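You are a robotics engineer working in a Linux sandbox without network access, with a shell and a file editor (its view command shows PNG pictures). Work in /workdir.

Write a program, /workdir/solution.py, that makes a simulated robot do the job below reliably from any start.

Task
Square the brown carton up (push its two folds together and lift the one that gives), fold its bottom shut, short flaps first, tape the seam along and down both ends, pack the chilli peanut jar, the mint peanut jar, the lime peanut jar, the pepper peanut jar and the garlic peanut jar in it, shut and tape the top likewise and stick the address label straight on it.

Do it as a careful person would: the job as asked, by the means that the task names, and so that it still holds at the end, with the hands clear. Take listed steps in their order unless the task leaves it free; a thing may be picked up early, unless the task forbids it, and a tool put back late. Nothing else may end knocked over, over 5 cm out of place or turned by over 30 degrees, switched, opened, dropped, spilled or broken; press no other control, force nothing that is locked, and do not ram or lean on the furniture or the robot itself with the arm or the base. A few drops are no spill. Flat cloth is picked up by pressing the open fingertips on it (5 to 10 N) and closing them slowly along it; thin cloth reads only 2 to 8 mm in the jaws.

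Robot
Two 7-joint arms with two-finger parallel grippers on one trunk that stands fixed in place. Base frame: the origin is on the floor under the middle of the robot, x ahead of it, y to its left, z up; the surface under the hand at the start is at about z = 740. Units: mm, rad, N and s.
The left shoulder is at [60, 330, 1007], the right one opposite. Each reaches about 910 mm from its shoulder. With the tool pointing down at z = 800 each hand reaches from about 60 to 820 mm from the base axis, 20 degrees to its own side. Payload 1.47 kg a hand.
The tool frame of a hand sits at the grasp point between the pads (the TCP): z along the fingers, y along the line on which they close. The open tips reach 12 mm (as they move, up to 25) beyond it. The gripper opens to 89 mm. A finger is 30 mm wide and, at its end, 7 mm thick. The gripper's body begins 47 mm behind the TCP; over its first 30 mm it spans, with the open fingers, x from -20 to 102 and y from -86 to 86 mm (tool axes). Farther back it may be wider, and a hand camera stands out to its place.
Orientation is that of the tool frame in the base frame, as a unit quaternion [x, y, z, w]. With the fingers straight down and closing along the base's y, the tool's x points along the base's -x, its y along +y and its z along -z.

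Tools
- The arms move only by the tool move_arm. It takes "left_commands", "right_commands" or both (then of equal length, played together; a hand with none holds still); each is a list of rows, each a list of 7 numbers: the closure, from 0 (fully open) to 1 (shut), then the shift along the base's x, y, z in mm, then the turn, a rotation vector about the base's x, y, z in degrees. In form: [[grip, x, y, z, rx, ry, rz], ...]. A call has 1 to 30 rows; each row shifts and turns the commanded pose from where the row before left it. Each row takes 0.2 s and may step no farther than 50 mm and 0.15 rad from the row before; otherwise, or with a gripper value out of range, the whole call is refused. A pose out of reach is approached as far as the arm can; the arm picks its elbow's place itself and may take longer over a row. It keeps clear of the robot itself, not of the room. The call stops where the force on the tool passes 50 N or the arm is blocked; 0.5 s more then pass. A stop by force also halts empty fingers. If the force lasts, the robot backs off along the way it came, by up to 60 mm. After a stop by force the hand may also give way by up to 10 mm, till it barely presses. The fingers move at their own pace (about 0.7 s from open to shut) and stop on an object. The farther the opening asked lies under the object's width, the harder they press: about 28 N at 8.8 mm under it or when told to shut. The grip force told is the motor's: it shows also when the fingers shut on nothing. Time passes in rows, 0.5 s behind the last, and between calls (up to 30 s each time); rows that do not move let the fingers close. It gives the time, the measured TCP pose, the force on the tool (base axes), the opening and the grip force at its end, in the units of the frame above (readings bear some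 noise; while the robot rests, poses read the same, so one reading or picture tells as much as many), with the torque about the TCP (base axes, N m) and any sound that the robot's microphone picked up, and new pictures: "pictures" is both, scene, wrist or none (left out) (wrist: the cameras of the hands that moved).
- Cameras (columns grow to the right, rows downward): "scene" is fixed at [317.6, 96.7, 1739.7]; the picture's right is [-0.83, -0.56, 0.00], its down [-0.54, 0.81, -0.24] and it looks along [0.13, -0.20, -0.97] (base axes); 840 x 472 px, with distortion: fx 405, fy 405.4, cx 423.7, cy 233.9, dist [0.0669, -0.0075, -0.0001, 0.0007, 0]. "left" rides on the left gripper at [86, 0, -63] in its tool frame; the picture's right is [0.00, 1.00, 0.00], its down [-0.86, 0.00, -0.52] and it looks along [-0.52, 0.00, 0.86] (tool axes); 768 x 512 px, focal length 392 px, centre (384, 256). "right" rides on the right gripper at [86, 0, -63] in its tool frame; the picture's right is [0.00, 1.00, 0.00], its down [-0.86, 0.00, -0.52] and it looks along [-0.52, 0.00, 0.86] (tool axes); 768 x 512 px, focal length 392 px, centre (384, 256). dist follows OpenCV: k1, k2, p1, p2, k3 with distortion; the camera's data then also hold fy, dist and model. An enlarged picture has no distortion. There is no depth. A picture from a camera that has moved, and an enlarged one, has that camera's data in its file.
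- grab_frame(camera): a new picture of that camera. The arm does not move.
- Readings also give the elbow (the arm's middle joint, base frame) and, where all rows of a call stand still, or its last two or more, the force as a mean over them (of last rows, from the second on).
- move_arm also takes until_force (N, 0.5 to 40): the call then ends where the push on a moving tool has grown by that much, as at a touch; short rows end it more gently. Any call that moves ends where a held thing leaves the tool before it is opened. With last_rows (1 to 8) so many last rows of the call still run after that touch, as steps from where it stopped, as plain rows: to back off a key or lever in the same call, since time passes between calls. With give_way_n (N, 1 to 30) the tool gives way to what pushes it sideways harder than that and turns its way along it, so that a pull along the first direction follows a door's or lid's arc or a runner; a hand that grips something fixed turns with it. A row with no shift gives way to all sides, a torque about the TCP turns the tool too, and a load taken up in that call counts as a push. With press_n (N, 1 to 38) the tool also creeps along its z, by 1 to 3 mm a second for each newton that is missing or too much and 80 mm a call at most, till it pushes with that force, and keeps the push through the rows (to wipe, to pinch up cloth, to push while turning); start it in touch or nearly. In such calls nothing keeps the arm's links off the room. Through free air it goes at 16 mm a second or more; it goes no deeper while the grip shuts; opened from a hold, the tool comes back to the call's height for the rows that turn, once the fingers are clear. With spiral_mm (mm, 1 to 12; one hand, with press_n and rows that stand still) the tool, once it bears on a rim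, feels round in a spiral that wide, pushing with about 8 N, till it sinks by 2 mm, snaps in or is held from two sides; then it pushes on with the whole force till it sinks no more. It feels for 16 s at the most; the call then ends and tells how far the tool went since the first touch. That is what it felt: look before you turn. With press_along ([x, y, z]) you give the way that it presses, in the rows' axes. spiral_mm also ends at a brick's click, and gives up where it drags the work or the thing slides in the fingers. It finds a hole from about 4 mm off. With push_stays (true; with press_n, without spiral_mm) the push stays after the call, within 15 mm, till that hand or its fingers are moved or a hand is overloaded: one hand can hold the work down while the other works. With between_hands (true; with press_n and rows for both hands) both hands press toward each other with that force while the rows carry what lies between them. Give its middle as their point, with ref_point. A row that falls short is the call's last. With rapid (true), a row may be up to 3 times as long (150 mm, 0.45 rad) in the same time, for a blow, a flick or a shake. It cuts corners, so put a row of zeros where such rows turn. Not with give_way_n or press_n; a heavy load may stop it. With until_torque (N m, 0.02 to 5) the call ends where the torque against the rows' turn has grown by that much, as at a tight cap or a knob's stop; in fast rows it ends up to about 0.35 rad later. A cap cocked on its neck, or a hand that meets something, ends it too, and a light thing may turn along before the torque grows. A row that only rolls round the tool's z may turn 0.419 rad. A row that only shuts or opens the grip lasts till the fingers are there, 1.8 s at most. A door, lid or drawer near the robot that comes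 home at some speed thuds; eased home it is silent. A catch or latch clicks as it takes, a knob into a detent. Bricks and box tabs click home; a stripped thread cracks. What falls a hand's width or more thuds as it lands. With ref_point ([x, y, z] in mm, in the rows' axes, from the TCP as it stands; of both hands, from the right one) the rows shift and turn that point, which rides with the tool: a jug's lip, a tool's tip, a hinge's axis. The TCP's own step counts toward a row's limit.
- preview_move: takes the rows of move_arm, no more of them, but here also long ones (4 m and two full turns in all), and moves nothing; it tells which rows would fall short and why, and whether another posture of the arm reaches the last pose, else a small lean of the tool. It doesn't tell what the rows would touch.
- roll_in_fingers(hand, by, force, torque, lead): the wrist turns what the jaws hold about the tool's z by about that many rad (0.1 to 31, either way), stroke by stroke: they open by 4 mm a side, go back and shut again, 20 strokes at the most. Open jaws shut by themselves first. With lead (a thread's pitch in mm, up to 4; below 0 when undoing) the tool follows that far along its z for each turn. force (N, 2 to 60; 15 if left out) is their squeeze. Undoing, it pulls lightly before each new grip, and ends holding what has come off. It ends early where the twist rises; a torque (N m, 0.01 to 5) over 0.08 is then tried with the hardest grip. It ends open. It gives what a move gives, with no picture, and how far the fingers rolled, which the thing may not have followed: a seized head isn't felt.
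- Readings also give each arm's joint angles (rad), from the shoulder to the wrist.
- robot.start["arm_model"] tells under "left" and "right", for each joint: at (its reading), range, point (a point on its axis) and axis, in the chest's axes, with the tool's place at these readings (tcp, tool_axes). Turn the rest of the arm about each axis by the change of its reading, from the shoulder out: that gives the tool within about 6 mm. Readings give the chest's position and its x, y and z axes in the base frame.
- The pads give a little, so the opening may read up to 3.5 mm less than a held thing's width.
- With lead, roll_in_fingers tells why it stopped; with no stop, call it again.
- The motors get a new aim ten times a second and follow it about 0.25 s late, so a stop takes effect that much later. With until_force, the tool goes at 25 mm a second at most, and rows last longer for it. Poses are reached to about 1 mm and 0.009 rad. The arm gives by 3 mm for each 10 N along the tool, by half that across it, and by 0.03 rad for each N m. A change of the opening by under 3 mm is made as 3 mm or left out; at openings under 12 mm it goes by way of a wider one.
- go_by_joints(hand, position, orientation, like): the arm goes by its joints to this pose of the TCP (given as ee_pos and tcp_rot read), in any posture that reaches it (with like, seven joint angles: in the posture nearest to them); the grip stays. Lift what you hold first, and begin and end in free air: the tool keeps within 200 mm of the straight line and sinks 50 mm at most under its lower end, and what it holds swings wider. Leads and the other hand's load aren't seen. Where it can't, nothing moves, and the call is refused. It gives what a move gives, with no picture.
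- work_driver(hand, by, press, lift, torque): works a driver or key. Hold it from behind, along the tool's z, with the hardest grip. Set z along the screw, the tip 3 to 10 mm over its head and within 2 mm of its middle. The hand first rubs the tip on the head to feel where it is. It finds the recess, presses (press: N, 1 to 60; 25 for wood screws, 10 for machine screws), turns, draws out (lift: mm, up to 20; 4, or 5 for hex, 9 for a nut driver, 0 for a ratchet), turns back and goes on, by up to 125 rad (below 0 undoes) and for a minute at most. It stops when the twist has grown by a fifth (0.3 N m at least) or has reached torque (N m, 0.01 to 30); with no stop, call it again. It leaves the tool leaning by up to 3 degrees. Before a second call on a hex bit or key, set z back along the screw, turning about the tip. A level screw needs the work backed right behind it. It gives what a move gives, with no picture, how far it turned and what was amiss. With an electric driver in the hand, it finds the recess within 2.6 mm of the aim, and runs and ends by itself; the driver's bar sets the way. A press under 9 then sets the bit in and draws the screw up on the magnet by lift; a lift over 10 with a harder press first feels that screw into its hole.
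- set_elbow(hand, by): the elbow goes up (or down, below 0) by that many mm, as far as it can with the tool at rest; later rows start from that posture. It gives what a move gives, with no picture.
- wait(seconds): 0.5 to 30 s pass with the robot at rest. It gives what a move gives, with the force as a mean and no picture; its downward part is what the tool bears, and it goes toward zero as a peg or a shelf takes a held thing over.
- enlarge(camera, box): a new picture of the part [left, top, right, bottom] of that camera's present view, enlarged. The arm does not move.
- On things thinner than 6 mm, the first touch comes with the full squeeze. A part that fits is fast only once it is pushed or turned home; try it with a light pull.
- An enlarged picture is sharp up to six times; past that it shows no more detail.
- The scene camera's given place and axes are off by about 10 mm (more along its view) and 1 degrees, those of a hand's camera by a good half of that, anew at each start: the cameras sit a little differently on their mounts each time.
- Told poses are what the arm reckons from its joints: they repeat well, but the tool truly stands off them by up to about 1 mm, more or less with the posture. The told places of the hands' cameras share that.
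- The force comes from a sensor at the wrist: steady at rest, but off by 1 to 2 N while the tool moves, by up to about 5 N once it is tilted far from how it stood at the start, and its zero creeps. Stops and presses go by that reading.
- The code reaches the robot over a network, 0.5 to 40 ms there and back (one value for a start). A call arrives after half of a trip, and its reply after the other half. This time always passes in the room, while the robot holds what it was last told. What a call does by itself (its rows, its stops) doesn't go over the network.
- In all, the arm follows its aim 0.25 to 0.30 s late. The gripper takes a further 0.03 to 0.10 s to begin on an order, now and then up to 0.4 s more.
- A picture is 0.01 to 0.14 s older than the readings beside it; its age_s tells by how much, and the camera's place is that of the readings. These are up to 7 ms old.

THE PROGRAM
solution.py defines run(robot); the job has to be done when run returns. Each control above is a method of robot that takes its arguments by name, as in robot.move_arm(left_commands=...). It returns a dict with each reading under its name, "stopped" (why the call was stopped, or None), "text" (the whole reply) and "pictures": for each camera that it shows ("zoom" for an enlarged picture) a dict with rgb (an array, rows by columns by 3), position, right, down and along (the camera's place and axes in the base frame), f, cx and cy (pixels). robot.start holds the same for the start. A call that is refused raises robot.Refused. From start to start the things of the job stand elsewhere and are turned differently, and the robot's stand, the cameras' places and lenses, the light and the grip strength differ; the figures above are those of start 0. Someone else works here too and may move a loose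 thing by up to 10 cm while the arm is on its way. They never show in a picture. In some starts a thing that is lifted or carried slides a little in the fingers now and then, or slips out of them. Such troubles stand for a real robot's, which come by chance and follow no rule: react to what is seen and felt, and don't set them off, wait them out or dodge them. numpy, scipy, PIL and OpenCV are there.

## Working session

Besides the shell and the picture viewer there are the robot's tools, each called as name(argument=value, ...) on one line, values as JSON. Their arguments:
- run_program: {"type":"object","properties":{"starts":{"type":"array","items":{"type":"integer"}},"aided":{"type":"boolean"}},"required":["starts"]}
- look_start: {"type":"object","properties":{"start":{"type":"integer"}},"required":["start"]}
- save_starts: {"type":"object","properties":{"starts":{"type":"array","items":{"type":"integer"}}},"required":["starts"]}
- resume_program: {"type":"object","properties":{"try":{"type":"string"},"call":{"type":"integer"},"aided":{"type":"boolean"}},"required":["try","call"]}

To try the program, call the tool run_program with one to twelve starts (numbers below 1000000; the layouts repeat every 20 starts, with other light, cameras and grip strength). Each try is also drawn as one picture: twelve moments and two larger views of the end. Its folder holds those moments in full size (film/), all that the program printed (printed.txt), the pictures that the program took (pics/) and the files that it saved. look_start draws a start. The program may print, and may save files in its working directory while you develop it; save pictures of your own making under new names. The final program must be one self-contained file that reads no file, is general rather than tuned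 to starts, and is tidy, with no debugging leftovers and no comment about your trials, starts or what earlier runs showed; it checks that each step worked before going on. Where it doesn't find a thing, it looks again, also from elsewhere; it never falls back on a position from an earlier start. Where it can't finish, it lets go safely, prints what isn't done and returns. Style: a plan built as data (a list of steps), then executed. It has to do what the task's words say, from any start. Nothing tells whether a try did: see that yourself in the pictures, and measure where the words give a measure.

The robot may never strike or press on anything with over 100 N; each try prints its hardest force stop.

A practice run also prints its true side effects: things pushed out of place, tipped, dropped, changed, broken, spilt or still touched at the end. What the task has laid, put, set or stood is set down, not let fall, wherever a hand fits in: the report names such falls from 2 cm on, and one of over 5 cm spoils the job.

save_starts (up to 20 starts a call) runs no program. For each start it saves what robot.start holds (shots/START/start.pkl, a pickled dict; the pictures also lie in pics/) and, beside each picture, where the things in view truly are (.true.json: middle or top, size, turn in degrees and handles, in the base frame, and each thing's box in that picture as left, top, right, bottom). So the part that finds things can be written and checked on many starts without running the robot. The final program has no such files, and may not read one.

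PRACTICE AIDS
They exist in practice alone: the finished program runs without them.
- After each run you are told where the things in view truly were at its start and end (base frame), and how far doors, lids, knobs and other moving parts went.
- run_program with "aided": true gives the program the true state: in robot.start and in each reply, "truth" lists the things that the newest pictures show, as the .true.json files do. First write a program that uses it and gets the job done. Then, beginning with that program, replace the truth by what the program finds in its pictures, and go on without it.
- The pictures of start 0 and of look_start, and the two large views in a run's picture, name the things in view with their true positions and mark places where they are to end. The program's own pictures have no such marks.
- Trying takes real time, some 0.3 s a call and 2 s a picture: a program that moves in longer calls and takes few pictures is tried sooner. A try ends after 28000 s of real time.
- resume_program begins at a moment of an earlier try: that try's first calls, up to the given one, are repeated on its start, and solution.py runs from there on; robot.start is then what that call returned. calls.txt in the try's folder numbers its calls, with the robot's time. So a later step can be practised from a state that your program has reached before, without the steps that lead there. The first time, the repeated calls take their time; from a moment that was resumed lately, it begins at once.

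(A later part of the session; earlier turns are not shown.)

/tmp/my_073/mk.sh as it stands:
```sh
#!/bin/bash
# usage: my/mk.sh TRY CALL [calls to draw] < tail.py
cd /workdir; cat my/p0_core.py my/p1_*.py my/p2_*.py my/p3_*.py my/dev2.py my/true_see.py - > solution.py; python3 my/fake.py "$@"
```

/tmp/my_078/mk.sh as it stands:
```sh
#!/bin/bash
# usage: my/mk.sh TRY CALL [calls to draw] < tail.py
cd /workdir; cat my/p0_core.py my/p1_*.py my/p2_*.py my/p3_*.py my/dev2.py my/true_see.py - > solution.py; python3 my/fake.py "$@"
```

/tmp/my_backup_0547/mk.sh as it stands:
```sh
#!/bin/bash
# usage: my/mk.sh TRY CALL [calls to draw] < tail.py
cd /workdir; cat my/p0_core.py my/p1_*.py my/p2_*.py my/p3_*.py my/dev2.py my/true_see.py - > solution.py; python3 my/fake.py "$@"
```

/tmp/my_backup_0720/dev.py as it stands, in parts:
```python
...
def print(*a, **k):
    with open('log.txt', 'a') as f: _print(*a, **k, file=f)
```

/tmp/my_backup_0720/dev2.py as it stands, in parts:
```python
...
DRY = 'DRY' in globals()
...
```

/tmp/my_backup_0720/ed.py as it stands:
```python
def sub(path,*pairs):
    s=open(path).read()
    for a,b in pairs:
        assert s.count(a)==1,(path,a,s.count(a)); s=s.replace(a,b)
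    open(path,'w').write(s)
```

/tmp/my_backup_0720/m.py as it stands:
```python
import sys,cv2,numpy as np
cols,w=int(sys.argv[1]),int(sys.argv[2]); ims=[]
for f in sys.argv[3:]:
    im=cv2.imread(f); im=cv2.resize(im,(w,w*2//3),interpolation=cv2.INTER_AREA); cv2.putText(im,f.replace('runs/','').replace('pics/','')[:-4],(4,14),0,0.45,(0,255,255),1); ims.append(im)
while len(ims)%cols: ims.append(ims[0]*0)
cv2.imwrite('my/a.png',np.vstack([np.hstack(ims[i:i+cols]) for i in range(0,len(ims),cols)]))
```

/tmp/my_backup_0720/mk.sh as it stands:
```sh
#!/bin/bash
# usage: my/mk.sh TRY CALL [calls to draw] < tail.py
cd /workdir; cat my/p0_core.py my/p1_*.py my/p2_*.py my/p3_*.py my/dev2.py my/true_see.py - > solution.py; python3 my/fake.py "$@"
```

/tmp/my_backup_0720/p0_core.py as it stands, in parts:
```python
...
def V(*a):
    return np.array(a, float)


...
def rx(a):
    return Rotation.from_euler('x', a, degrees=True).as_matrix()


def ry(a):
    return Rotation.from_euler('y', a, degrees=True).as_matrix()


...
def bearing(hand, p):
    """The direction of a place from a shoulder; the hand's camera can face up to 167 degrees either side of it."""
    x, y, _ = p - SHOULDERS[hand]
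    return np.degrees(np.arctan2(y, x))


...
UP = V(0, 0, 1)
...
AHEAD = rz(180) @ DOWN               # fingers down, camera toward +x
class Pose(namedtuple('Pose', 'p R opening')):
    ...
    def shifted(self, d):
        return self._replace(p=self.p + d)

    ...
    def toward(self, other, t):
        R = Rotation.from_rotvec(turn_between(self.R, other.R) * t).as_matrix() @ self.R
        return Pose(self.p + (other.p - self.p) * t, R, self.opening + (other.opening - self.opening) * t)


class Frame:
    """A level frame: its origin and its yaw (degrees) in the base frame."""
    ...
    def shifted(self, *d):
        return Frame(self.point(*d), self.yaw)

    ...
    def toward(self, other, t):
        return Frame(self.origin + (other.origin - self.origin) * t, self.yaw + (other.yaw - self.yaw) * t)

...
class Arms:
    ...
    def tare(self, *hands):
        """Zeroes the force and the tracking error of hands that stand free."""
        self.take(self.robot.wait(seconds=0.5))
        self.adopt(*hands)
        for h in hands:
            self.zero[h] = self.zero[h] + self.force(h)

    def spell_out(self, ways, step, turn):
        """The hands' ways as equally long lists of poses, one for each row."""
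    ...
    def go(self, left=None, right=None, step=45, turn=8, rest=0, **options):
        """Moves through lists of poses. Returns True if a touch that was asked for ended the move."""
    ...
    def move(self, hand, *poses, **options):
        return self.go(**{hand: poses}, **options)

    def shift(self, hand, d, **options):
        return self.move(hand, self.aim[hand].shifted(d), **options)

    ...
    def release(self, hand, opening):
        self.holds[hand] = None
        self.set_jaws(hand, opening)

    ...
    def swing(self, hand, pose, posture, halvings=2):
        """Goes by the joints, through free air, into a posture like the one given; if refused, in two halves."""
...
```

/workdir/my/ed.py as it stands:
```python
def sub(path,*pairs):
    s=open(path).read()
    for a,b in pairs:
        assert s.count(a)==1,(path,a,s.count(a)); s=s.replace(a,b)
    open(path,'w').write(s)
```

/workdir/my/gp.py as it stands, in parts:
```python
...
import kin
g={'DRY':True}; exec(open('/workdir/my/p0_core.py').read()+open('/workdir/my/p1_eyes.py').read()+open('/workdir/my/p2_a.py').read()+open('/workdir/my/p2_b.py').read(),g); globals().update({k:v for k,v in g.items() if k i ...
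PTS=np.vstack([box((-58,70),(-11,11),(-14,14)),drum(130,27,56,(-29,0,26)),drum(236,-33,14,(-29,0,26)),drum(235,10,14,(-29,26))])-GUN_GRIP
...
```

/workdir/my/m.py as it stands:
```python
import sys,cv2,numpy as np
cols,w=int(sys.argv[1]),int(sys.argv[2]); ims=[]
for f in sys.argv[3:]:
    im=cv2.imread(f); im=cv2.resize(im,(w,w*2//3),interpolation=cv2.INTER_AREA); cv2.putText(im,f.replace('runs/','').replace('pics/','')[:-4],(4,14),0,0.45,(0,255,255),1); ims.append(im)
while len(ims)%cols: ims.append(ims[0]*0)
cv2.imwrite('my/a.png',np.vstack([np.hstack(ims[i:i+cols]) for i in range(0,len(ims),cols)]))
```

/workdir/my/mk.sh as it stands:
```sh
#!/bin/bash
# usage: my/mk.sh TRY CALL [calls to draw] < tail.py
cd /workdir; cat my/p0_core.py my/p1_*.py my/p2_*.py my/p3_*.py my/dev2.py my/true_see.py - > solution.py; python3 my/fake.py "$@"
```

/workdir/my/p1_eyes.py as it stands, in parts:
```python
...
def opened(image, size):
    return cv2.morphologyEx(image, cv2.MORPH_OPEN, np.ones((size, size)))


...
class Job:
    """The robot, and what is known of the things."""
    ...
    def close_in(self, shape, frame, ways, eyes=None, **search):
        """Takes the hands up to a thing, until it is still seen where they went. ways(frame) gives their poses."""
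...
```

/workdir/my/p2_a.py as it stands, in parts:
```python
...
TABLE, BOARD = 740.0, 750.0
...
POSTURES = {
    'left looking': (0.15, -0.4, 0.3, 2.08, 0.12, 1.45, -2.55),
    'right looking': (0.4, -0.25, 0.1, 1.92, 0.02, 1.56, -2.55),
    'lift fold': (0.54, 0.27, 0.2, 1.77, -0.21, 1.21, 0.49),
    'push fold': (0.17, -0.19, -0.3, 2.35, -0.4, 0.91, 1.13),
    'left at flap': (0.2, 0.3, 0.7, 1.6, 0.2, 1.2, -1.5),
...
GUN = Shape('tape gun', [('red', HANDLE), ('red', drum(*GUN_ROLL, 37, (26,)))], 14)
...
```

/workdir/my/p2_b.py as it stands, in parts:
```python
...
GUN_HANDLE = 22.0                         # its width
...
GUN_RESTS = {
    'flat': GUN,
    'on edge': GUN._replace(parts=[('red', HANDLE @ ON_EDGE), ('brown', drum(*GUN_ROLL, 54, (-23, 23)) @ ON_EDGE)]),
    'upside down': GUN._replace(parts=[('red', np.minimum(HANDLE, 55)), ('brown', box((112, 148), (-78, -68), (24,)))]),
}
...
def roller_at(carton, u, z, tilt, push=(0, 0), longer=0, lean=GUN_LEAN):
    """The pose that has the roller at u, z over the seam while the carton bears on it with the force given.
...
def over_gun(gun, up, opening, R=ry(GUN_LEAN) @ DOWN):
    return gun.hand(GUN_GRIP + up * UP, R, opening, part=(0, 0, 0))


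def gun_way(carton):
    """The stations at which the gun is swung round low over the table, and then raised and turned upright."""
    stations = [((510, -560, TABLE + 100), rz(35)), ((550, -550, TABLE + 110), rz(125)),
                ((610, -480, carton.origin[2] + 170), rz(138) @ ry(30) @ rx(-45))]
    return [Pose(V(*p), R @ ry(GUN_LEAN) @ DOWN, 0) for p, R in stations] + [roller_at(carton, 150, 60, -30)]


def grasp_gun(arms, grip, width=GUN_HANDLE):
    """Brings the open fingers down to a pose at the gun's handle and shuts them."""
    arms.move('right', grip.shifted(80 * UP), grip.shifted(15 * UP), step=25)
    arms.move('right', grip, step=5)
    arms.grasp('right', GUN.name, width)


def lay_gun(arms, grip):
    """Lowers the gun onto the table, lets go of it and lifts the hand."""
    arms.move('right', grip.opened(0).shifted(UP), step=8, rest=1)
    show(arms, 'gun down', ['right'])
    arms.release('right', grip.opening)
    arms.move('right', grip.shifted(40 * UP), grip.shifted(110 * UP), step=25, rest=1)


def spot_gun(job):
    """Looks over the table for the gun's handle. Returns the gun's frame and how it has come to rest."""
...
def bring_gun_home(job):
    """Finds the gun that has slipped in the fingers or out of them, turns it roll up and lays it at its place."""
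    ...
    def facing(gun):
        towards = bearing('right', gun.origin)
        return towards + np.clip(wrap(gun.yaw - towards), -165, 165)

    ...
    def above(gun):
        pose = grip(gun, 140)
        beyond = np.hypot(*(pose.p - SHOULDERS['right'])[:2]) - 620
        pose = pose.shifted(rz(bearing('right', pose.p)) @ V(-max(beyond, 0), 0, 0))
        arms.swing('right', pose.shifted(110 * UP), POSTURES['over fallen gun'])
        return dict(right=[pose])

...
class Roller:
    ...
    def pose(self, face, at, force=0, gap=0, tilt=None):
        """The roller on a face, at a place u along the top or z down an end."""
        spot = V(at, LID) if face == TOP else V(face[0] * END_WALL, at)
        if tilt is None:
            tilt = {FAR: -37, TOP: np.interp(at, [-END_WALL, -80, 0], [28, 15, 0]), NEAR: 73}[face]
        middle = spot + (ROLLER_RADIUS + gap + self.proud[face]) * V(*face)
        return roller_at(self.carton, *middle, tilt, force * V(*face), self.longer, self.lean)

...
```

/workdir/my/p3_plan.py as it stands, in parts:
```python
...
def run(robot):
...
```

```bash
cd /workdir && sed -n 56,100p runs/093_start205/log.txt | cut -c1-220; sed -n 94,140p runs/093_start205/calls.txt | cut -c1-80; sed -n 1,60p my/fake.py | cut -c1-200
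```

```text
== 4 fold its bottom shut 94 t 185 [0.31, 0.25, 0.57, 1.87, -0.24, 0.8, -1.28] [-0.04, -0.3, -0.14, 2.03, 0.43, 1.36, 1.97]
[98] see tape gun [ 368.6 -552.7  769. ] 4.7 fit 0.88 moved 3 err [-2.5 -0.4  0. ] -0.3 0.8s
[102] gun r p[ 413.3 -549.1  840.3] F[-0.2 -0.  -4.1] w22.1
   [103 move_arm] stopped in row 19 (right hand): the held thing left the tool
Trying again: the tape gun has slipped out of the fingers.
[106] see tape gun [ 615.8 -586.5  769. ] 111.4 fit 0.91 moved 153 err [-0.8 -0.6  0. ] 0.4 22.3s
[110] see tape gun [ 614.7 -585.7  769. ] 111.0 fit 0.96 moved 1 err [0.4 0.2 0. ] -0.0 0.9s
[116] gun down r p[ 413.2 -549.5  771.6] F[-1.1 -0.5 -0.9] w22.1
[121] see tape gun [ 368.9 -553.6  769. ] 4.2 fit 0.94 moved 100 err [-0.1 -0.6  0. ] 0.2 22.7s
[125] see tape gun [ 366.8 -552.7  769. ] 4.2 fit 0.89 moved 2 err [-2.2  0.5  0. ] 0.2 1.5s
[129] gun r p[ 410.8 -549.4  840. ] F[-0.3  0.1 -4.2] w22.1
   [130 move_arm] heard: thud | stopped in row 30 (right hand): the held thing left the tool
Trying again: the tape gun has slipped out of the fingers.
[133] see tape gun [ 637.6 -331.9  769. ] -109.7 fit -0.98 moved 272 err [281.3 201.  -77. ] -113.7 26.7s
[135] see tape gun [ 526.9 -367.3  769. ] -58.0 fit -0.95 moved 187 err [168.4 173.4 -77. ] -62.0 23.2s
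[137] see tape gun [ 524.1 -369.5  769. ] -56.5 fit -0.96 moved 184 err [165.4 171.4 -77. ] -60.5 26.4s
[139] see tape gun [ 641.1 -332.2  769. ] -111.0 fit -0.97 moved 274 err [284.8 200.4 -77. ] -115.0 26.5s
FAILED take the tape gun | the tape gun is not to be seen
[139]  l p[ 458.  -103.4  968. ] F[-0.8  0.7  4.5] w0.0 r p[ 535.  -544.1 1223.2] F[-0.3  0.4  0.2] w0.0
   q [0.31, 0.24, 0.57, 1.87, -0.24, 0.8, -1.28] [-0.39, 0.01, -0.11, 1.38, 0.15, 1.47, -0.48]
   [142] carton [581, -79, 886] yaw 136 tilt 90 in [514, -149, 931]  Bb=87 Fb=87 Lb=90 Rb=90 Rt=1 Bw=92 Lw=88 Rw=88
Stopped: the tape gun is not to be seen.
   [145 move_arm] right hand out of reach, approached as far as the arm can: row 12 (row 12: the arm is stretched; short by 7.0 mm and 0.0 rad)
Not done: take the tape gun; tape its bottom; put the tape gun back; check the tape on its bottom; turn it over; draw it near the jars; make room for packing; pack the chilli peanut jar; pack the mint peanut jar; pack th
94 184.7 s grab_frame
95 186.6 s go_by_joints
96 188.0 s move_arm
97 189.0 s wait
98 189.1 s grab_frame
99 192.3 s move_arm
100 193.4 s move_arm
101 194.6 s move_arm
102 197.8 s move_arm
103 202.5 s move_arm
104 204.5 s move_arm
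105 206.7 s go_by_joints
106 206.8 s grab_frame
107 232.6 s go_by_joints
108 234.2 s move_arm
109 235.2 s wait
110 235.3 s grab_frame
111 237.9 s move_arm
112 239.1 s move_arm
113 240.3 s move_arm
114 242.8 s move_arm
115 247.3 s move_arm
116 249.9 s move_arm
117 251.1 s move_arm
118 253.0 s move_arm
119 254.8 s move_arm
120 255.8 s go_by_joints
121 255.9 s grab_frame
122 282.3 s go_by_joints
123 283.6 s move_arm
124 284.7 s wait
125 284.7 s grab_frame
126 287.8 s move_arm
127 288.9 s move_arm
128 290.1 s move_arm
129 292.5 s move_arm
130 299.6 s move_arm
131 300.3 s move_arm
132 301.9 s go_by_joints
133 301.9 s grab_frame
134 328.5 s move_arm
135 328.5 s grab_frame
136 352.9 s move_arm
137 352.9 s grab_frame
138 380.2 s move_arm
139 380.2 s grab_frame
140 406.6 s grab_frame
"""dry run: python3 my/fake.py TRY CALL  (kinematics only)"""
import sys,json,pickle,os; sys.path.insert(0,'/workdir/my')
from kin import *
H=('left','right')
def state(tr,call):
    if call==0:
        s=pickle.load(open(f'/workdir/shots/{tr}/start.pkl','rb')); return s
    d=f'/workdir/runs/{tr}'; S=[json.loads(l) for l in open(d+'/states.jsonl')]
    n=len([l for l in open(d+'/calls.txt') if l.strip() and l.split()[0].isdigit()])
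    return S[call-(n-len(S))-1]
class Refused(Exception): pass
class Fake:
    Refused=Refused
    def __init__(s,st,verbose=True):
        s.start=dict(st,text=''); s.q={h:np.array(st[h+'_joint angles']) for h in H}
        s.p={h:(np.array(st[h+'_ee_pos']),Rot.from_quat(st[h+'_tcp_rot']).as_matrix()) for h in H}; s.w={h:st[h+'_grip_width'] for h in H}; s.n=0; s.t=0; s.extra={}; s.trace=[]; s.rec=[]; s.warn=0
    def reply(s,text=''):
        r={'stopped':None,'text':text,'truth':[],'pictures':{'left':0,'right':0},'time':s.t}
        for h in H:
            r[h+'_ee_pos']=list(s.p[h][0]); r[h+'_tcp_rot']=list(Rot.from_matrix(s.p[h][1]).as_quat()); r[h+'_contact_force']=[0,0,0]; r[h+'_wrist_torque']=[0,0,0]; r[h+'_grip_width']=s.w[h]; r[h+'_fi
        return r
    def move_arm(s,left_commands=None,right_commands=None,**kw):
        s.n+=1; C={h:c for h,c in zip(H,(left_commands,right_commands)) if c}; W={}
        def note(k,v,info=''):
            if k not in W or v<W[k][0]: W[k]=(round(float(v),2),info)
        for i in range(len(list(C.values())[0])):
            s.t+=0.2
            for h,c in C.items():
                row=c[i]; p,R=s.p[h]; p=p+np.array(row[1:4]); R=Rot.from_rotvec(np.radians(row[4:7])).as_matrix()@R; s.p[h]=(p,R); s.w[h]=89*(1-row[0])
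                q,e=ik(h,p,R,s.q[h])
                if e>1: note(h+' UNREACHABLE',-e,f'row {i} {np.round(p)} q{np.round(q,2)}')
                if np.abs(q-s.q[h]).max()>0.6: note(h+' jump',-np.abs(q-s.q[h]).max(),f'row {i}')
                s.q[h]=q
                if q[3]<0.75: note(h+' stretched',q[3],f'row {i} {np.round(p)}')
                m=np.minimum(q-LO,HI-q)
                if m.min()<0.1: note(h+' limit',m.min(),f'j{m.argmin()+1} row {i}')
                for k,(d,l) in clear(h,q,s.w[h],extra=s.extra).items():
                    if d<(12 if l<8 else 1) and not (k=='table' and l==8): note(f'{h} {k}',d,f'link {l} row {i}')
                d=self_clear(h,q,s.w[h])
                if d<15: note(h+' self',d,f'row {i}')
            s.rec.append((s.n,{h:s.p[h]+(s.w[h],) for h in H}))
            d=pair_clear(s.q['left'],s.q['right'],s.w['left'],s.w['right'])
            if d[0]<(25 if min(d[1:])>=7 else 55): note('pair',d[0],f'links {d[1:]} row {i}')
        s.t+=0.5; s.trace.append({h:s.q[h].copy() for h in H})
        W={k:v for k,v in W.items() if not (k=='right gun')}; s.warn+=bool(W)
        if W and s.warn<=120: sys.stdout.write(f'call {s.n}: '+'; '.join(f'{k} {v[0]} {v[1]}' for k,v in W.items())+'\n')
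        return s.reply()
    def go_by_joints(s,hand,position,orientation,like=None):
        s.n+=1; h=hand; p=np.array(position); R=Rot.from_quat(orientation).as_matrix()
        q,e=ik(h,p,R,like if like is not None else s.q[h],it=150); W=[]
        if e>1: W.append(f'UNREACHABLE {e:.0f}')
        if like is not None and np.abs(q-like).max()>0.7: W.append(f'far from like {np.round(q,2).tolist()}')
        q0=s.q[h]; p0=s.p[h][0]; worst={}
        for t in np.linspace(0,1,15):
            s.q[h]=q0+(q-q0)*t; a=fk(h,s.q[h])[0]
            v={k:d for k,(d,l) in clear(h,s.q[h],s.w[h],extra=s.extra).items()}; v['self']=self_clear(h,s.q[h],s.w[h])-10; v['pair']=pair_clear(s.q['left'],s.q['right'],s.w['left'],s.w['right'])[0]-35
            v['line']=200-np.linalg.norm(a-(p0+(p-p0)*np.clip((a-p0)@(p-p0)/max(1,(p-p0)@(p-p0)),0,1))); v['sink']=a[2]-min(p0[2],p[2])+35
            for k,d in v.items(): worst[k]=min(worst.get(k,1e9),d)
        W+=[f'{k} {d:.0f}' for k,d in worst.items() if d<20]
        s.p[h]=(p,R); s.t+=3; s.rec.append((s.n,{h:s.p[h]+(s.w[h],) for h in H})); s.trace.append({h:s.q[h].copy() for h in H})
```

```bash
cd /workdir && cat > my/gunh.py <<'EOF'
def tell(job):
    if DRY: return
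    job.robot.grab_frame(camera='scene'); t = job.robot.truth['red tape gun']
    print('  TRUE', job.robot.n, 'red tape gun' in job.robot.seen, {k: v for k, v in t.items() if k not in ('name', 'size', 'box')})
def unroll(job, rest):
    arms = job.arms
    gun, now = spot_gun(job)
    def above(gun):
        arms.swing('right', over_gun(gun, 250, 54, AHEAD), POSTURES['over fallen gun']); return dict(right=[over_gun(gun, 140, 54, AHEAD)])
    gun = job.close_in(GUN_RESTS[now], gun, above)
    up, width = (14, GUN_HANDLE + 4) if now == 'on edge' else (0, GUN_HANDLE)
    grasp_gun(arms, over_gun(gun, up, 54, AHEAD), width)
    arms.shift('right', 70 * UP, step=8)
    if isinstance(rest, Frame):
        arms.move('right', *[over_gun(gun.toward(rest, t), 70, 0, AHEAD) for t in (0.25, 0.5, 0.75, 1)], step=25, turn=5.5)
        with suppress(OutOfReach): lay_gun(arms, over_gun(rest, 0, 54, AHEAD))
        return
    R = ry(-20 if now == 'flat' else 7) @ rx(-75) @ AHEAD
    P = Frame((480, -520, TABLE + 29), 0)
    arms.move('right', over_gun(P, 110, 0, R), over_gun(P, 70, 0, R), step=15, turn=5, rest=1)
    arms.tare('right')
    arms.shift('right', -50 * UP, step=3, until_force=2.5)
    arms.release('right', 36)
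    arms.shift('right', -50 * arms.aim['right'].R[:, 2], step=5)
    arms.move('right', arms.aim['right'].shifted(120 * UP), over_gun(P, 220, 36, AHEAD), step=25)
def drop(job, k):
    arms = job.arms
    arms.swing('right', over_gun(job.gun, 200, 0), POSTURES['over gun'])
    gun = job.close_in(GUN, job.gun, lambda frame: dict(right=[over_gun(frame, 110, 54)]))
    grasp_gun(arms, over_gun(gun, 0, 54))
    arms.move('right', over_gun(gun, 70, 0), step=8)
    track = arms.spell_out({'right': [*gun_way(job.carton), roller_at(job.carton, 60, 57, -20), roller_at(job.carton, 5, 35, -15)]}, 25, 5.5)['right']
    print('DROP', k, 'of', len(track), track[k].p)
    arms.holds['right'] = None
    arms.go(right=track[:k] + [p.opened(30) for p in (track + track[-1:] * 3)[k:k + 3]], rest=3)
def guntests(robot, state, tests):
    state = dict(state, gun_home=state['gun']); del state['aim']
    job = Job(robot, state=state)
    for test in tests:
        print('TEST', test, job.robot.n)
        try:
            with suppress(Missed):
                for what in test:
                    drop(job, what) if isinstance(what, int) else unroll(job, Frame((*what[:2], TABLE + 29), what[2]) if isinstance(what, tuple) else what)
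            tell(job)
            bring_gun_home(job)
        except Failed as e: print('FAILED', e); job.robot.grab_frame(camera='right'); tell(job); return
        tell(job)
EOF
(cat my/gunh.py; printf 'def run(robot):\n    guntests(robot, %s, %s)\n' "$(cat runs/093_start205/job_94.txt)" "[[], ['r'], ['r','r']]") | my/mk.sh 093_start205 131 | grep -v "link 8" | cut -c1-200 | head -30
```

```text
FAILED the tape gun cannot be laid at its place
dry ok 137 calls 180 s {'left': array([ 0.3,  0.2,  0.6,  1.9, -0.2,  0.8, -1.3]), 'right': array([-0.4, -0.1, -0.2,  2.4, -0. ,  0.8, -0.6])}
```

resume_program(try="093_start205", call=131, aided=true)

```text
start 205: the program crashed; ended at 300 s after 1 calls; force stops 0; side effects: carton back bottom is still touched; carton front bottom is still touched; picture: runs/094_start205/film.png
truly, at the start (base frame, mm): brown carton middle [506.0, -149.0, 742.0], turned -85.0 degrees; chilli peanut jar middle [363.0, 168.0, 788.0], turned -98.0 degrees; brown carton inside top [462.0, -153.0, 838.0], turned -85.0 degrees; mint peanut jar middle [411.0, 77.0, 788.0], turned -89.0 degrees; lime peanut jar middle [455.0, 171.0, 788.0], turned -80.0 degrees; pepper peanut jar middle [503.0, 80.0, 788.0], turned -98.0 degrees; garlic peanut jar middle [547.0, 173.0, 788.0], turned -89.0 degrees; address label middle [696.0, 90.0, 815.0], turned -98.0 degrees; jar board middle [456.0, 125.0, 745.0], turned -89.0 degrees; brown carton left bottom flap middle [410.0, -137.0, 749.0], turned to 0.0 degrees (shut 90.0, open 0.0); brown carton left wall middle [505.0, -129.0, 749.0], turned to 2.0 degrees (shut 90.0, open 0.0); brown carton front bottom flap middle [408.0, -158.0, 742.0], turned to 0.0 degrees (shut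 90.0, open 0.0); brown carton left top flap middle [599.0, -121.0, 749.0], turned to 0.0 degrees (shut 90.0, open 0.0); brown carton front top flap middle [605.0, -141.0, 742.0], turned to 0.0 degrees (shut 90.0, open 0.0); brown carton back bottom flap middle [424.0, -347.0, 752.0], turned to 0.0 degrees (shut 90.0, open 0.0); brown carton back wall middle [522.0, -339.0, 752.0], turned to 178.0 degrees (shut 90.0, open 0.0)
truly, at the end (base frame, mm): brown carton middle [581.0, -78.0, 886.0], turned 136.0 degrees; chilli peanut jar middle [363.0, 168.0, 788.0], turned -98.0 degrees; brown carton inside top [514.0, -148.0, 931.0], turned 136.0 degrees; mint peanut jar middle [411.0, 77.0, 788.0], turned -89.0 degrees; lime peanut jar middle [455.0, 171.0, 788.0], turned -80.0 degrees; pepper peanut jar middle [503.0, 80.0, 788.0], turned -98.0 degrees; garlic peanut jar middle [547.0, 173.0, 788.0], turned -89.0 degrees; address label middle [696.0, 90.0, 815.0], turned -98.0 degrees; brown carton right bottom flap middle [461.0, -100.0, 933.0], turned to 89.7 degrees (shut 90.0, open 0.0); brown carton back bottom flap middle [476.0, -179.0, 939.0], turned to 87.6 degrees (shut 90.0, open 0.0); brown carton front bottom flap middle [548.0, -113.0, 939.0], turned to 87.6 degrees (shut 90.0, open 0.0); brown carton right wall middle [427.0, -65.0, 886.0], turned to 88.0 degrees (shut 90.0, open 0.0); brown carton back wall middle [442.0, -214.0, 886.0], turned to 92.0 degrees (shut 90.0, open 0.0); brown carton left bottom flap middle [562.0, -192.0, 933.0], turned to 89.7 degrees (shut 90.0, open 0.0); brown carton right top flap middle [428.0, -66.0, 792.0], turned to 1.0 degrees (shut 90.0, open 0.0); brown carton left wall middle [596.0, -227.0, 886.0], turned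 to 88.0 degrees (shut 90.0, open 0.0)
truly, parts that move: brown carton left bottom flap turns from 90 (shut) to 0 (open) degrees: 0 at the start, -0.2 to 90 on the way, 89.7 at the end; brown carton left wall turns from 90 (shut) to 0 (open) degrees: 2 at the start, 2 to 128.3 on the way, 88 at the end; brown carton front bottom flap turns from 90 (shut) to 0 (open) degrees: 0 at the start, -4.6 to 90.2 on the way, 87.6 at the end; brown carton left top flap turns from 90 (shut) to 0 (open) degrees: 0 at the start, 0 to 0.1 on the way, 0.1 at the end; brown carton front top flap turns from 90 (shut) to 0 (open) degrees: 0 at the start, -1.3 to 2 on the way, 0.1 at the end; brown carton back bottom flap turns from 90 (shut) to 0 (open) degrees: 0 at the start, -3.9 to 90.3 on the way, 87.6 at the end; brown carton back wall turns from 90 (shut) to 0 (open) degrees: 178 at the start, 51.7 to 178 on the way, 92 at the end; brown carton back top flap turns from 90 (shut) to 0 (open) degrees: 0 at the start, -0.6 to 3.2 on the way, 1.7 at the end
48761364786948, 948.7235065372485], [[-0.6459904349478759, -0.7373351363655122, 0.19756835434023076], [-0.7633455036586351, 0.6239788446518614, -0.16719462751857112], [-1.4368135508988066e-18, -0.2588190451025209, -0.9659258262890689]], 0.0), 'right': ([473.66184713927584, -312.30353944061613, 1107.7294393622494], [[-0.5854661615444517, -0.7991557998666194, 0.13630620391585074], [-0.6918259741652344, 0.5801568354360309, 0.42987773583563865], [-0.42261826174069944, 0.15737869562426288, -0.89253893528903]], 0.0)}}, [[], ['r'], ['r','r']])
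    ~~~~~~~~^^^^^^^^^^^^^^^^^^^^^^^^^^^^^^^^^^^^^^^^^^^^^^^^^^^^^^^^^^^^^^^^^^^^^^^^^^^^^^^^^^^^^^^^^^^^^^^^^^^^^^^^^^^^^^^^^^^^^^^^^^^^^^^^^^^^^^^^^^^^^^^^^^^^^^^^^^^^^^^^^^^^^^^^^^^^^^^^^^^^^^^^^^^^^^^^^^^^^^^^^^^^^^^^^^^^^^^^^^^^^^^^^^^^^^^^^^^^^^^^^^^^^^^^^^^^^^^^^^^^^^^^^^^^^^^^^^^^^^^^^^^^^^^^^^^^^^^^^^^^^^^^^^^^^^^^^^^^^^^^^^^^^^^^^^^^^^^^^^^^^^^^^^^^^^^^^^^^^^^^^^^^^^^^^^^^^^^^^^^^^^^^^^^^^^^^^^^^^^^^^^^^^^^^^^^^^^^^^^^^^^^^^^^^^^^^^^^^^^^^^^^^^^^^^^^^^^^^^^^^^^^^^^^^^^^^^^^^^^^^^^^^^^^^^^^^^^^^^^^^^^^^^^^^^^^^^^^^^^^^^^^^^^^^^^^^^^^^^^^^^^^^^^^^^^^^^^^^^^^^^^^^^^^^^^^^^^^^^^^^^^^^^^^^^^^^^^^^^^^^^^^^^^^^^^^^^^^^^^^^^^^^^^^^^^^^^^^^^^^^^^^^^^^^^^^^^^^^^^^^^^^^^^^^^^^^^^^^^^^^^^^^^^^^^^^^^^^^^^^^^^^^^^^^^^^^^^^^^^^^^^^^^^^^^^^^^^^^^^^^^^^^^^^^^^^^^^^^^^^^^^^^^^^^^^^^^^^^^^^^^^^^^^^^^^^^^^^^^^^^^^^^^^^^^^^^^^^^^^^^^^^^^^^^^^^^^^^^^^^^^^^^^^^^^^^^^^^^^^^^^^^^^^^^^^^^^^^^^^^^^^^^^^^^^^^^^^^^^^^^^^^^^^^^^^^^^^^^^^^^^^^^^^^^^^^^^^^^^^^^^^^^^^^^^^^^^^^^^^^^^^^^^^^^^^^^^^^^^^^^^^^^^^^^^^^^^^^^^^^^^^^^^^^^^^^^^^^^^^^^^^^^^^^^^^^^^^^^^^^^^^^^^^^^^^^^^^^^^^^^^^^^^^^^^^^^^^^^^^^^^^^^^^^^^^^^^^^^^^^^^^^^^^^^^^^^^^^^^^^^^^^^^^^^^^^^^^^^^^^^^^^^^^^^^^^^^^^^^^^^^^^^^^^^^^^^^^^^^^^^^^^^^^^^^^^^^^^^^^^^^^^^^^^^^^^^^^^^^^^^^^^^^^^^^^^^^^^^^^^^^^^^^^^^^^^^^^^^^^^^^^^^^^^^^^^^^^^^^^^^^^^^^^^^^^^^^^^^^^^^^^^^^^^^^^^^^^^^^^^^^^^^^^^^^^^^^^^^^^^^^^^^^^^^^^^^^^^^^^^^^^^^^^^^^^^^^^^^^^^^^^^^^^^^^^^^^^^^^^^^^^^^^^^^^^^^^^^^^^^^^^^^^^^^^^^^^^^^^^^^^^^^^^^^^^^^^^^^^^^^^^^^^^^^^^^^^^^^^^^^^^^^^^^^^^^^^^^^^^^^^^^^^^^^^^^^^^^^^^^^^^^^^^^^^^^^^^^^^^^^^^^^^^^^^^^^^^^^^^^^^^^^^^^^^^^^^^^^^^^^^^^^^^^^^^^^^^^^^^^^^^^^^^^^^^^^^^^^^^^^^^^^^^^^^^^^^^^^^^^^^^^^^^^^^
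  File "solution.py", line 1885, in guntests
    tell(job)
    ~~~~^^^^^
  File "solution.py", line 1843, in tell
    job.robot.grab_frame(camera='scene'); t = job.robot.truth['red tape gun']
                                              ~~~~~~~~~~~~~~~^^^^^^^^^^^^^^^^
KeyError: 'red tape gun'
```

```bash
cd /workdir && sed -i "s/t = job.robot.truth\['red tape gun'\]/t = job.robot.truth.get('red tape gun', {})/" my/gunh.py && cat > my/h.sh <<'EOF'
#!/bin/bash
# usage: my/h.sh HARNESS FUNC RUN JOBN CALL ARGS
cd /workdir; (cat my/$1; printf 'STATE = %s\ndef run(robot):\n    %s(robot, STATE, %s)\n' "$(cat runs/$3/job_$4.txt)" $2 "$6") | my/mk.sh $3 $5 | grep -v "link 8" | cut -c1-200 | head -30
EOF
chmod +x my/h.sh; sed -i "s/printf 'def run(robot):\\\\n    resume(robot, %s, %s, %s)/printf 'STATE = %s\\\\ndef run(robot):\\\\n    resume(robot, STATE, %s, %s)/" my/res.sh; cat my/res.sh; my/h.sh gunh.py guntests 093_start205 94 131 "[[], ['r'], ['r','r']]"; python3 my/m.py 1 840 runs/094_start205/pics/*scene.png
```

```text
#!/bin/bash
# usage: my/res.sh RUN JOBN FIRST LAST [CALL] : builds solution.py that resumes from the dumped state, at PLAN[FIRST..LAST]
cd /workdir; d=$(ls -d runs/$1* | head -1); n=${5:-$2}
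printf 'STATE = %s\ndef run(robot):\n    resume(robot, STATE, %s, %s)\n' "$(cat $d/job_$2.txt)" $3 $4 | my/mk.sh $(basename $d) $n
FAILED the tape gun cannot be laid at its place
dry ok 137 calls 180 s {'left': array([ 0.3,  0.2,  0.6,  1.9, -0.2,  0.8, -1.3]), 'right': array([-0.4, -0.1, -0.2,  2.4, -0. ,  0.8, -0.6])}
```

resume_program(try="093_start205", call=131, aided=true)

```text
start 205: the program ran to its end; ended at 326 s after 17 calls; force stops 0; side effects: carton back bottom is still touched; carton front bottom is still touched; tape gun is still touched; picture: runs/095_start205/film.png
truly, at the start (base frame, mm): brown carton middle [506.0, -149.0, 742.0], turned -85.0 degrees; chilli peanut jar middle [363.0, 168.0, 788.0], turned -98.0 degrees; brown carton inside top [462.0, -153.0, 838.0], turned -85.0 degrees; mint peanut jar middle [411.0, 77.0, 788.0], turned -89.0 degrees; lime peanut jar middle [455.0, 171.0, 788.0], turned -80.0 degrees; pepper peanut jar middle [503.0, 80.0, 788.0], turned -98.0 degrees; garlic peanut jar middle [547.0, 173.0, 788.0], turned -89.0 degrees; address label middle [696.0, 90.0, 815.0], turned -98.0 degrees; jar board middle [456.0, 125.0, 745.0], turned -89.0 degrees; brown carton left bottom flap middle [410.0, -137.0, 749.0], turned to 0.0 degrees (shut 90.0, open 0.0); brown carton left wall middle [505.0, -129.0, 749.0], turned to 2.0 degrees (shut 90.0, open 0.0); brown carton front bottom flap middle [408.0, -158.0, 742.0], turned to 0.0 degrees (shut 90.0, open 0.0); brown carton left top flap middle [599.0, -121.0, 749.0], turned to 0.0 degrees (shut 90.0, open 0.0); brown carton front top flap middle [605.0, -141.0, 742.0], turned to 0.0 degrees (shut 90.0, open 0.0); brown carton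 back bottom flap middle [424.0, -347.0, 752.0], turned to 0.0 degrees (shut 90.0, open 0.0); brown carton back wall middle [522.0, -339.0, 752.0], turned to 178.0 degrees (shut 90.0, open 0.0)
truly, at the end (base frame, mm): brown carton middle [581.0, -79.0, 886.0], turned 136.0 degrees; chilli peanut jar middle [363.0, 168.0, 788.0], turned -98.0 degrees; brown carton inside top [514.0, -148.0, 931.0], turned 136.0 degrees; mint peanut jar middle [411.0, 77.0, 788.0], turned -89.0 degrees; lime peanut jar middle [455.0, 171.0, 788.0], turned -80.0 degrees; pepper peanut jar middle [503.0, 80.0, 788.0], turned -98.0 degrees; garlic peanut jar middle [547.0, 173.0, 788.0], turned -89.0 degrees; address label middle [696.0, 90.0, 815.0], turned -98.0 degrees; brown carton right bottom flap middle [461.0, -100.0, 933.0], turned to 89.7 degrees (shut 90.0, open 0.0); red tape gun middle [639.0, -444.0, 836.0], turned 143.0 degrees; brown carton back bottom flap middle [476.0, -179.0, 939.0], turned to 87.5 degrees (shut 90.0, open 0.0); brown carton front bottom flap middle [548.0, -113.0, 939.0], turned to 87.5 degrees (shut 90.0, open 0.0); brown carton right wall middle [427.0, -65.0, 886.0], turned to 88.0 degrees (shut 90.0, open 0.0); brown carton back wall middle [442.0, -214.0, 886.0], turned to 92.0 degrees (shut 90.0, open 0.0); brown carton left bottom flap middle [562.0, -193.0, 933.0], turned to 89.7 degrees (shut 90.0, open 0.0); brown carton right top flap middle [428.0, -66.0, 792.0], turned to 1.0 degrees (shut 90.0, open 0.0)
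truly, parts that move: brown carton left bottom flap turns from 90 (shut) to 0 (open) degrees: 0 at the start, 0 to 89.7 on the way, 89.7 at the end; brown carton left wall turns from 90 (shut) to 0 (open) degrees: 2 at the start, 2 to 88 on the way, 88 at the end; brown carton front bottom flap turns from 90 (shut) to 0 (open) degrees: 0 at the start, 0 to 87.6 on the way, 87.5 at the end; brown carton left top flap turns from 90 (shut) to 0 (open) degrees: 0 at the start, 0 to 0 on the way, 0 at the end; brown carton front top flap turns from 90 (shut) to 0 (open) degrees: 0 at the start, 0 to 0 on the way, 0 at the end; brown carton back bottom flap turns from 90 (shut) to 0 (open) degrees: 0 at the start, 0 to 87.6 on the way, 87.5 at the end; brown carton back wall turns from 90 (shut) to 0 (open) degrees: 178 at the start, 92 to 178 on the way, 92 at the end; brown carton right bottom flap turns from 90 (shut) to 0 (open) degrees: 89.7 at the start, 89.7 to 89.7 on the way, 89.7 at the end
```

```bash
cd /workdir && cut -c1-230 runs/095_start205/log.txt; ls runs/095_start205/pics | grep png; python3 my/m.py 3 520 runs/095_start205/pics/*.png
```

```text
TEST [] 0
  TRUE 1 False {}
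[5] see tape gun [ 742.5 -472.7  769. ] -18.1 fit 0.95 moved 221  4.4s
[6] see tape gun [ 742.5 -472.8  769. ] -18.1 fit 0.00 moved 0  0.2s
[6] see tape gun [ 752.8 -476.5  769. ] 162.4 fit 0.87 moved 11  0.1s
[6] see tape gun [ 740.4 -472.6  769. ] -22.7 fit -0.94 moved 2  0.2s
[6] see tape gun [ 753.1 -476.2  769. ] 167.8 fit -0.13 moved 11  0.2s
[6] see tape gun [ 755.8 -477.2  769. ] -18.1 fit 0.00 moved 14  0.1s
[6] see tape gun [ 753.4 -476.4  769. ] 161.9 fit -0.85 moved 11  0.1s
   rest flat
[10] see tape gun [ 751.9 -476.3  769. ] 162.3 fit 0.89 moved 1 err [ 1.2 -0.3  0. ] 0.3 0.9s
   [15 move_arm] right hand out of reach, approached as far as the arm can: row 3 (row 3: the arm would meet the other arm; short by 10.0 mm and 0.087 rad)
FAILED a pose is out of reach
  TRUE 17 True {'centre': [639.0, -444.0, 836.0], 'yaw': 143.0, 'tilt': 5, 'foot_top_z': [794.0, 878.0], 'handles': [[724.0, -487.0, 844.0]]}
164_scene.png
168_right.png
169_right.png
174_right.png
180_right.png
181_scene.png
```

View /workdir/my/a.png

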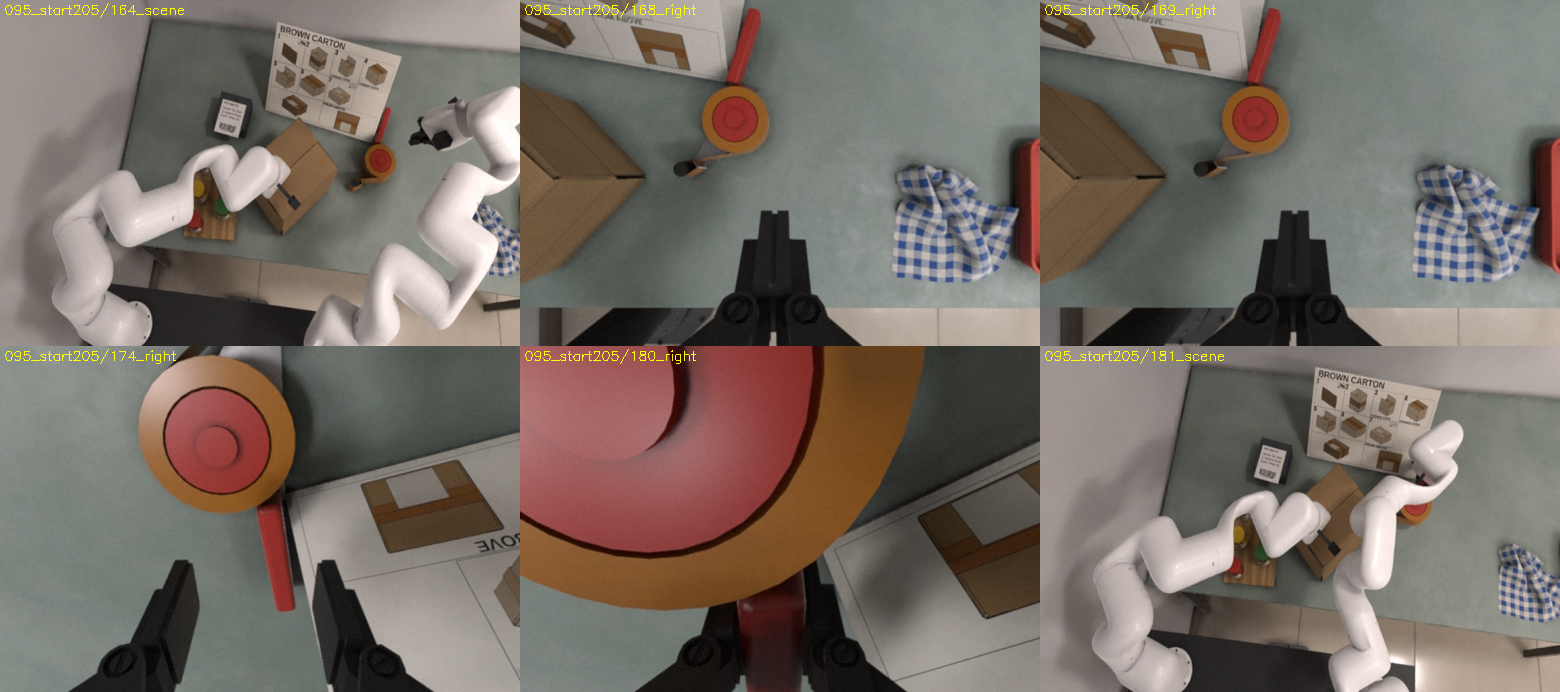

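```bash
cd /workdir && python3 - <<'EOF'
import json,numpy as np
for l in open('runs/095_start205/states.jsonl'):
    s=json.loads(l)
    if 'right_joint angles' in s: print(s['n'],s['call'],np.round(s['right_joint angles'],2).tolist(),s['right_elbow'],s['right_ee_pos'],s['left_elbow'])
EOF
```

```text
2 move_arm [-0.36, 0.43, -0.22, 1.32, 0.56, 1.63, -0.05] [212.0, -401.0, 1253.0] [589.5, -505.1, 1040.3] [159.0, 268.0, 1281.2]
3 move_arm [-0.36, 0.43, -0.22, 1.32, 0.56, 1.63, -0.05] [212.0, -401.0, 1253.0] [589.5, -505.1, 1040.2] [159.0, 268.0, 1281.2]
4 go_by_joints [-0.42, -0.36, -0.12, 2.15, 0.29, 0.9, -0.67] [6.9, -312.9, 1299.0] [488.9, -537.1, 1121.4] [159.0, 268.0, 1281.2]
7 go_by_joints [0.42, 0.8, -1.15, 1.12, 0.72, 1.61, 3.07] [286.1, -282.0, 1195.2] [667.6, -454.3, 1020.0] [159.0, 268.0, 1281.2]
8 move_arm [0.52, 0.88, -1.13, 1.39, 0.79, 1.35, 2.98] [292.0, -251.1, 1175.9] [667.1, -454.5, 909.5] [159.0, 268.0, 1281.2]
9 wait [0.52, 0.88, -1.13, 1.39, 0.79, 1.35, 2.98] [292.0, -251.1, 1175.9] [667.2, -454.5, 909.9] [159.0, 268.0, 1281.2]
11 move_arm [0.35, 1.12, -0.95, 1.23, 0.9, 1.22, 3.0] [335.0, -275.7, 1106.8] [709.0, -462.4, 786.4] [159.0, 268.0, 1281.2]
12 move_arm [0.35, 1.16, -0.96, 1.23, 0.94, 1.21, 2.98] [338.1, -273.0, 1096.9] [708.9, -462.6, 770.0] [159.0, 268.0, 1281.2]
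13 move_arm [0.36, 1.16, -0.96, 1.23, 0.94, 1.2, 2.99] [338.1, -273.0, 1096.9] [708.4, -462.6, 769.9] [159.0, 268.0, 1281.2]
14 move_arm [0.35, 1.06, -1.0, 1.19, 0.87, 1.32, 3.02] [328.1, -278.1, 1126.1] [709.8, -462.1, 841.1] [159.0, 268.0, 1281.2]
15 move_arm [0.53, 1.25, -1.39, 1.31, 1.22, 1.48, 3.05] [329.1, -232.0, 1089.9] [688.2, -460.1, 840.0] [159.0, 268.0, 1281.2]
```

```bash
cd /workdir && python3 - <<'EOF'
exec(open('/workdir/my/ed.py').read())
sub('my/p2_b.py',("""        arms.swing('right', pose.shifted(110 * UP), POSTURES['over fallen gun'])
""","""        roll = np.radians(bearing('right', gun.origin) - facing(gun))
        arms.swing('right', pose.shifted(110 * UP), POSTURES['over fallen gun'] + V(0, 0, 0, 0, 0, 0, roll))
"""))
EOF
cat > /tmp/gd.py <<'EOF'
def run(robot):
    import os, sys
    job = Job(robot, state=dict(STATE, gun_home=STATE['gun']))
    global spot_gun
    real = spot_gun
    cases = eval(os.environ['CASES'])
    for c in cases:
        sys.stdout.write(f'case {c} from call {job.robot.n}\n')
        seq = [(Frame((*c[:2], 769), c[2]), c[3]), (job.gun_home, 'flat')]
        def spot_gun(job):
            real(job); return seq.pop(0)
        bring_gun_home(job)
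EOF
export CASES="[(752,-476,162,'flat'),(800,-430,170,'flat'),(760,-520,-170,'flat'),(700,-600,120,'flat'),(600,-650,90,'on edge'),(650,-520,140,'upside down'),(500,-450,-90,'flat'),(450,-620,30,'on edge')]"
(printf 'STATE = %s\n' "$(cat runs/093_start205/job_94.txt)"; cat /tmp/gd.py) | my/mk.sh 093_start205 94 | grep -v "link 8" | cut -c1-200
```

```text
case (752, -476, 162, 'flat') from call 0
case (800, -430, 170, 'flat') from call 25
call 36: right leaflet -12.0 link 7 row 0
case (760, -520, -170, 'flat') from call 46
case (700, -600, 120, 'flat') from call 68
case (600, -650, 90, 'on edge') from call 89
case (650, -520, 140, 'upside down') from call 113
case (500, -450, -90, 'flat') from call 138
case (450, -620, 30, 'on edge') from call 159
dry ok 183 calls 269 s {'left': array([ 0.3,  0.2,  0.6,  1.9, -0.2,  0.8, -1.3]), 'right': array([-0.4, -0.4, -0.1,  2.1,  0.3,  0.9, -0.7])}
```

```bash
cd /workdir && my/h.sh gunh.py guntests 093_start205 94 131 "[[], ['r'], ['r','r']]"
```

```text
FAILED the tape gun cannot be laid at its place
dry ok 137 calls 180 s {'left': array([ 0.3,  0.2,  0.6,  1.9, -0.2,  0.8, -1.3]), 'right': array([-0.4, -0.1, -0.2,  2.4, -0. ,  0.8, -0.6])}
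```

resume_program(try="093_start205", call=131, aided=true)

```text
start 205: the program ran to its end; ended at 346 s after 25 calls; force stops 0; side effects: carton back bottom is still touched; carton front bottom is still touched; picture: runs/096_start205/film.png
truly, at the start (base frame, mm): brown carton middle [506.0, -149.0, 742.0], turned -85.0 degrees; chilli peanut jar middle [363.0, 168.0, 788.0], turned -98.0 degrees; brown carton inside top [462.0, -153.0, 838.0], turned -85.0 degrees; mint peanut jar middle [411.0, 77.0, 788.0], turned -89.0 degrees; lime peanut jar middle [455.0, 171.0, 788.0], turned -80.0 degrees; pepper peanut jar middle [503.0, 80.0, 788.0], turned -98.0 degrees; garlic peanut jar middle [547.0, 173.0, 788.0], turned -89.0 degrees; address label middle [696.0, 90.0, 815.0], turned -98.0 degrees; jar board middle [456.0, 125.0, 745.0], turned -89.0 degrees; brown carton left bottom flap middle [410.0, -137.0, 749.0], turned to 0.0 degrees (shut 90.0, open 0.0); brown carton left wall middle [505.0, -129.0, 749.0], turned to 2.0 degrees (shut 90.0, open 0.0); brown carton front bottom flap middle [408.0, -158.0, 742.0], turned to 0.0 degrees (shut 90.0, open 0.0); brown carton left top flap middle [599.0, -121.0, 749.0], turned to 0.0 degrees (shut 90.0, open 0.0); brown carton front top flap middle [605.0, -141.0, 742.0], turned to 0.0 degrees (shut 90.0, open 0.0); brown carton back bottom flap middle [424.0, -347.0, 752.0], turned to 0.0 degrees (shut 90.0, open 0.0); brown carton back wall middle [522.0, -339.0, 752.0], turned to 178.0 degrees (shut 90.0, open 0.0)
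truly, at the end (base frame, mm): brown carton middle [581.0, -79.0, 886.0], turned 136.0 degrees; chilli peanut jar middle [363.0, 168.0, 788.0], turned -98.0 degrees; brown carton inside top [514.0, -148.0, 931.0], turned 136.0 degrees; mint peanut jar middle [411.0, 77.0, 788.0], turned -89.0 degrees; lime peanut jar middle [455.0, 171.0, 788.0], turned -80.0 degrees; pepper peanut jar middle [503.0, 80.0, 788.0], turned -98.0 degrees; garlic peanut jar middle [547.0, 173.0, 788.0], turned -89.0 degrees; address label middle [696.0, 90.0, 815.0], turned -98.0 degrees; brown carton right bottom flap middle [461.0, -100.0, 933.0], turned to 89.7 degrees (shut 90.0, open 0.0); brown carton back bottom flap middle [476.0, -179.0, 939.0], turned to 87.4 degrees (shut 90.0, open 0.0); brown carton front bottom flap middle [548.0, -113.0, 939.0], turned to 87.4 degrees (shut 90.0, open 0.0); brown carton right wall middle [427.0, -65.0, 886.0], turned to 88.0 degrees (shut 90.0, open 0.0); brown carton back wall middle [442.0, -214.0, 886.0], turned to 92.0 degrees (shut 90.0, open 0.0); brown carton left bottom flap middle [562.0, -193.0, 933.0], turned to 89.7 degrees (shut 90.0, open 0.0); brown carton right top flap middle [428.0, -66.0, 792.0], turned to 1.0 degrees (shut 90.0, open 0.0); brown carton left wall middle [596.0, -227.0, 886.0], turned to 88.0 degrees (shut 90.0, open 0.0)
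truly, parts that move: brown carton left bottom flap turns from 90 (shut) to 0 (open) degrees: 0 at the start, 0 to 89.7 on the way, 89.7 at the end; brown carton left wall turns from 90 (shut) to 0 (open) degrees: 2 at the start, 2 to 88 on the way, 88 at the end; brown carton front bottom flap turns from 90 (shut) to 0 (open) degrees: 0 at the start, 0 to 87.6 on the way, 87.4 at the end; brown carton left top flap turns from 90 (shut) to 0 (open) degrees: 0 at the start, 0 to 0 on the way, 0 at the end; brown carton front top flap turns from 90 (shut) to 0 (open) degrees: 0 at the start, 0 to 0 on the way, 0 at the end; brown carton back bottom flap turns from 90 (shut) to 0 (open) degrees: 0 at the start, 0 to 87.6 on the way, 87.4 at the end; brown carton back wall turns from 90 (shut) to 0 (open) degrees: 178 at the start, 92 to 178 on the way, 92 at the end; brown carton right bottom flap turns from 90 (shut) to 0 (open) degrees: 89.7 at the start, 89.7 to 89.7 on the way, 89.7 at the end
```

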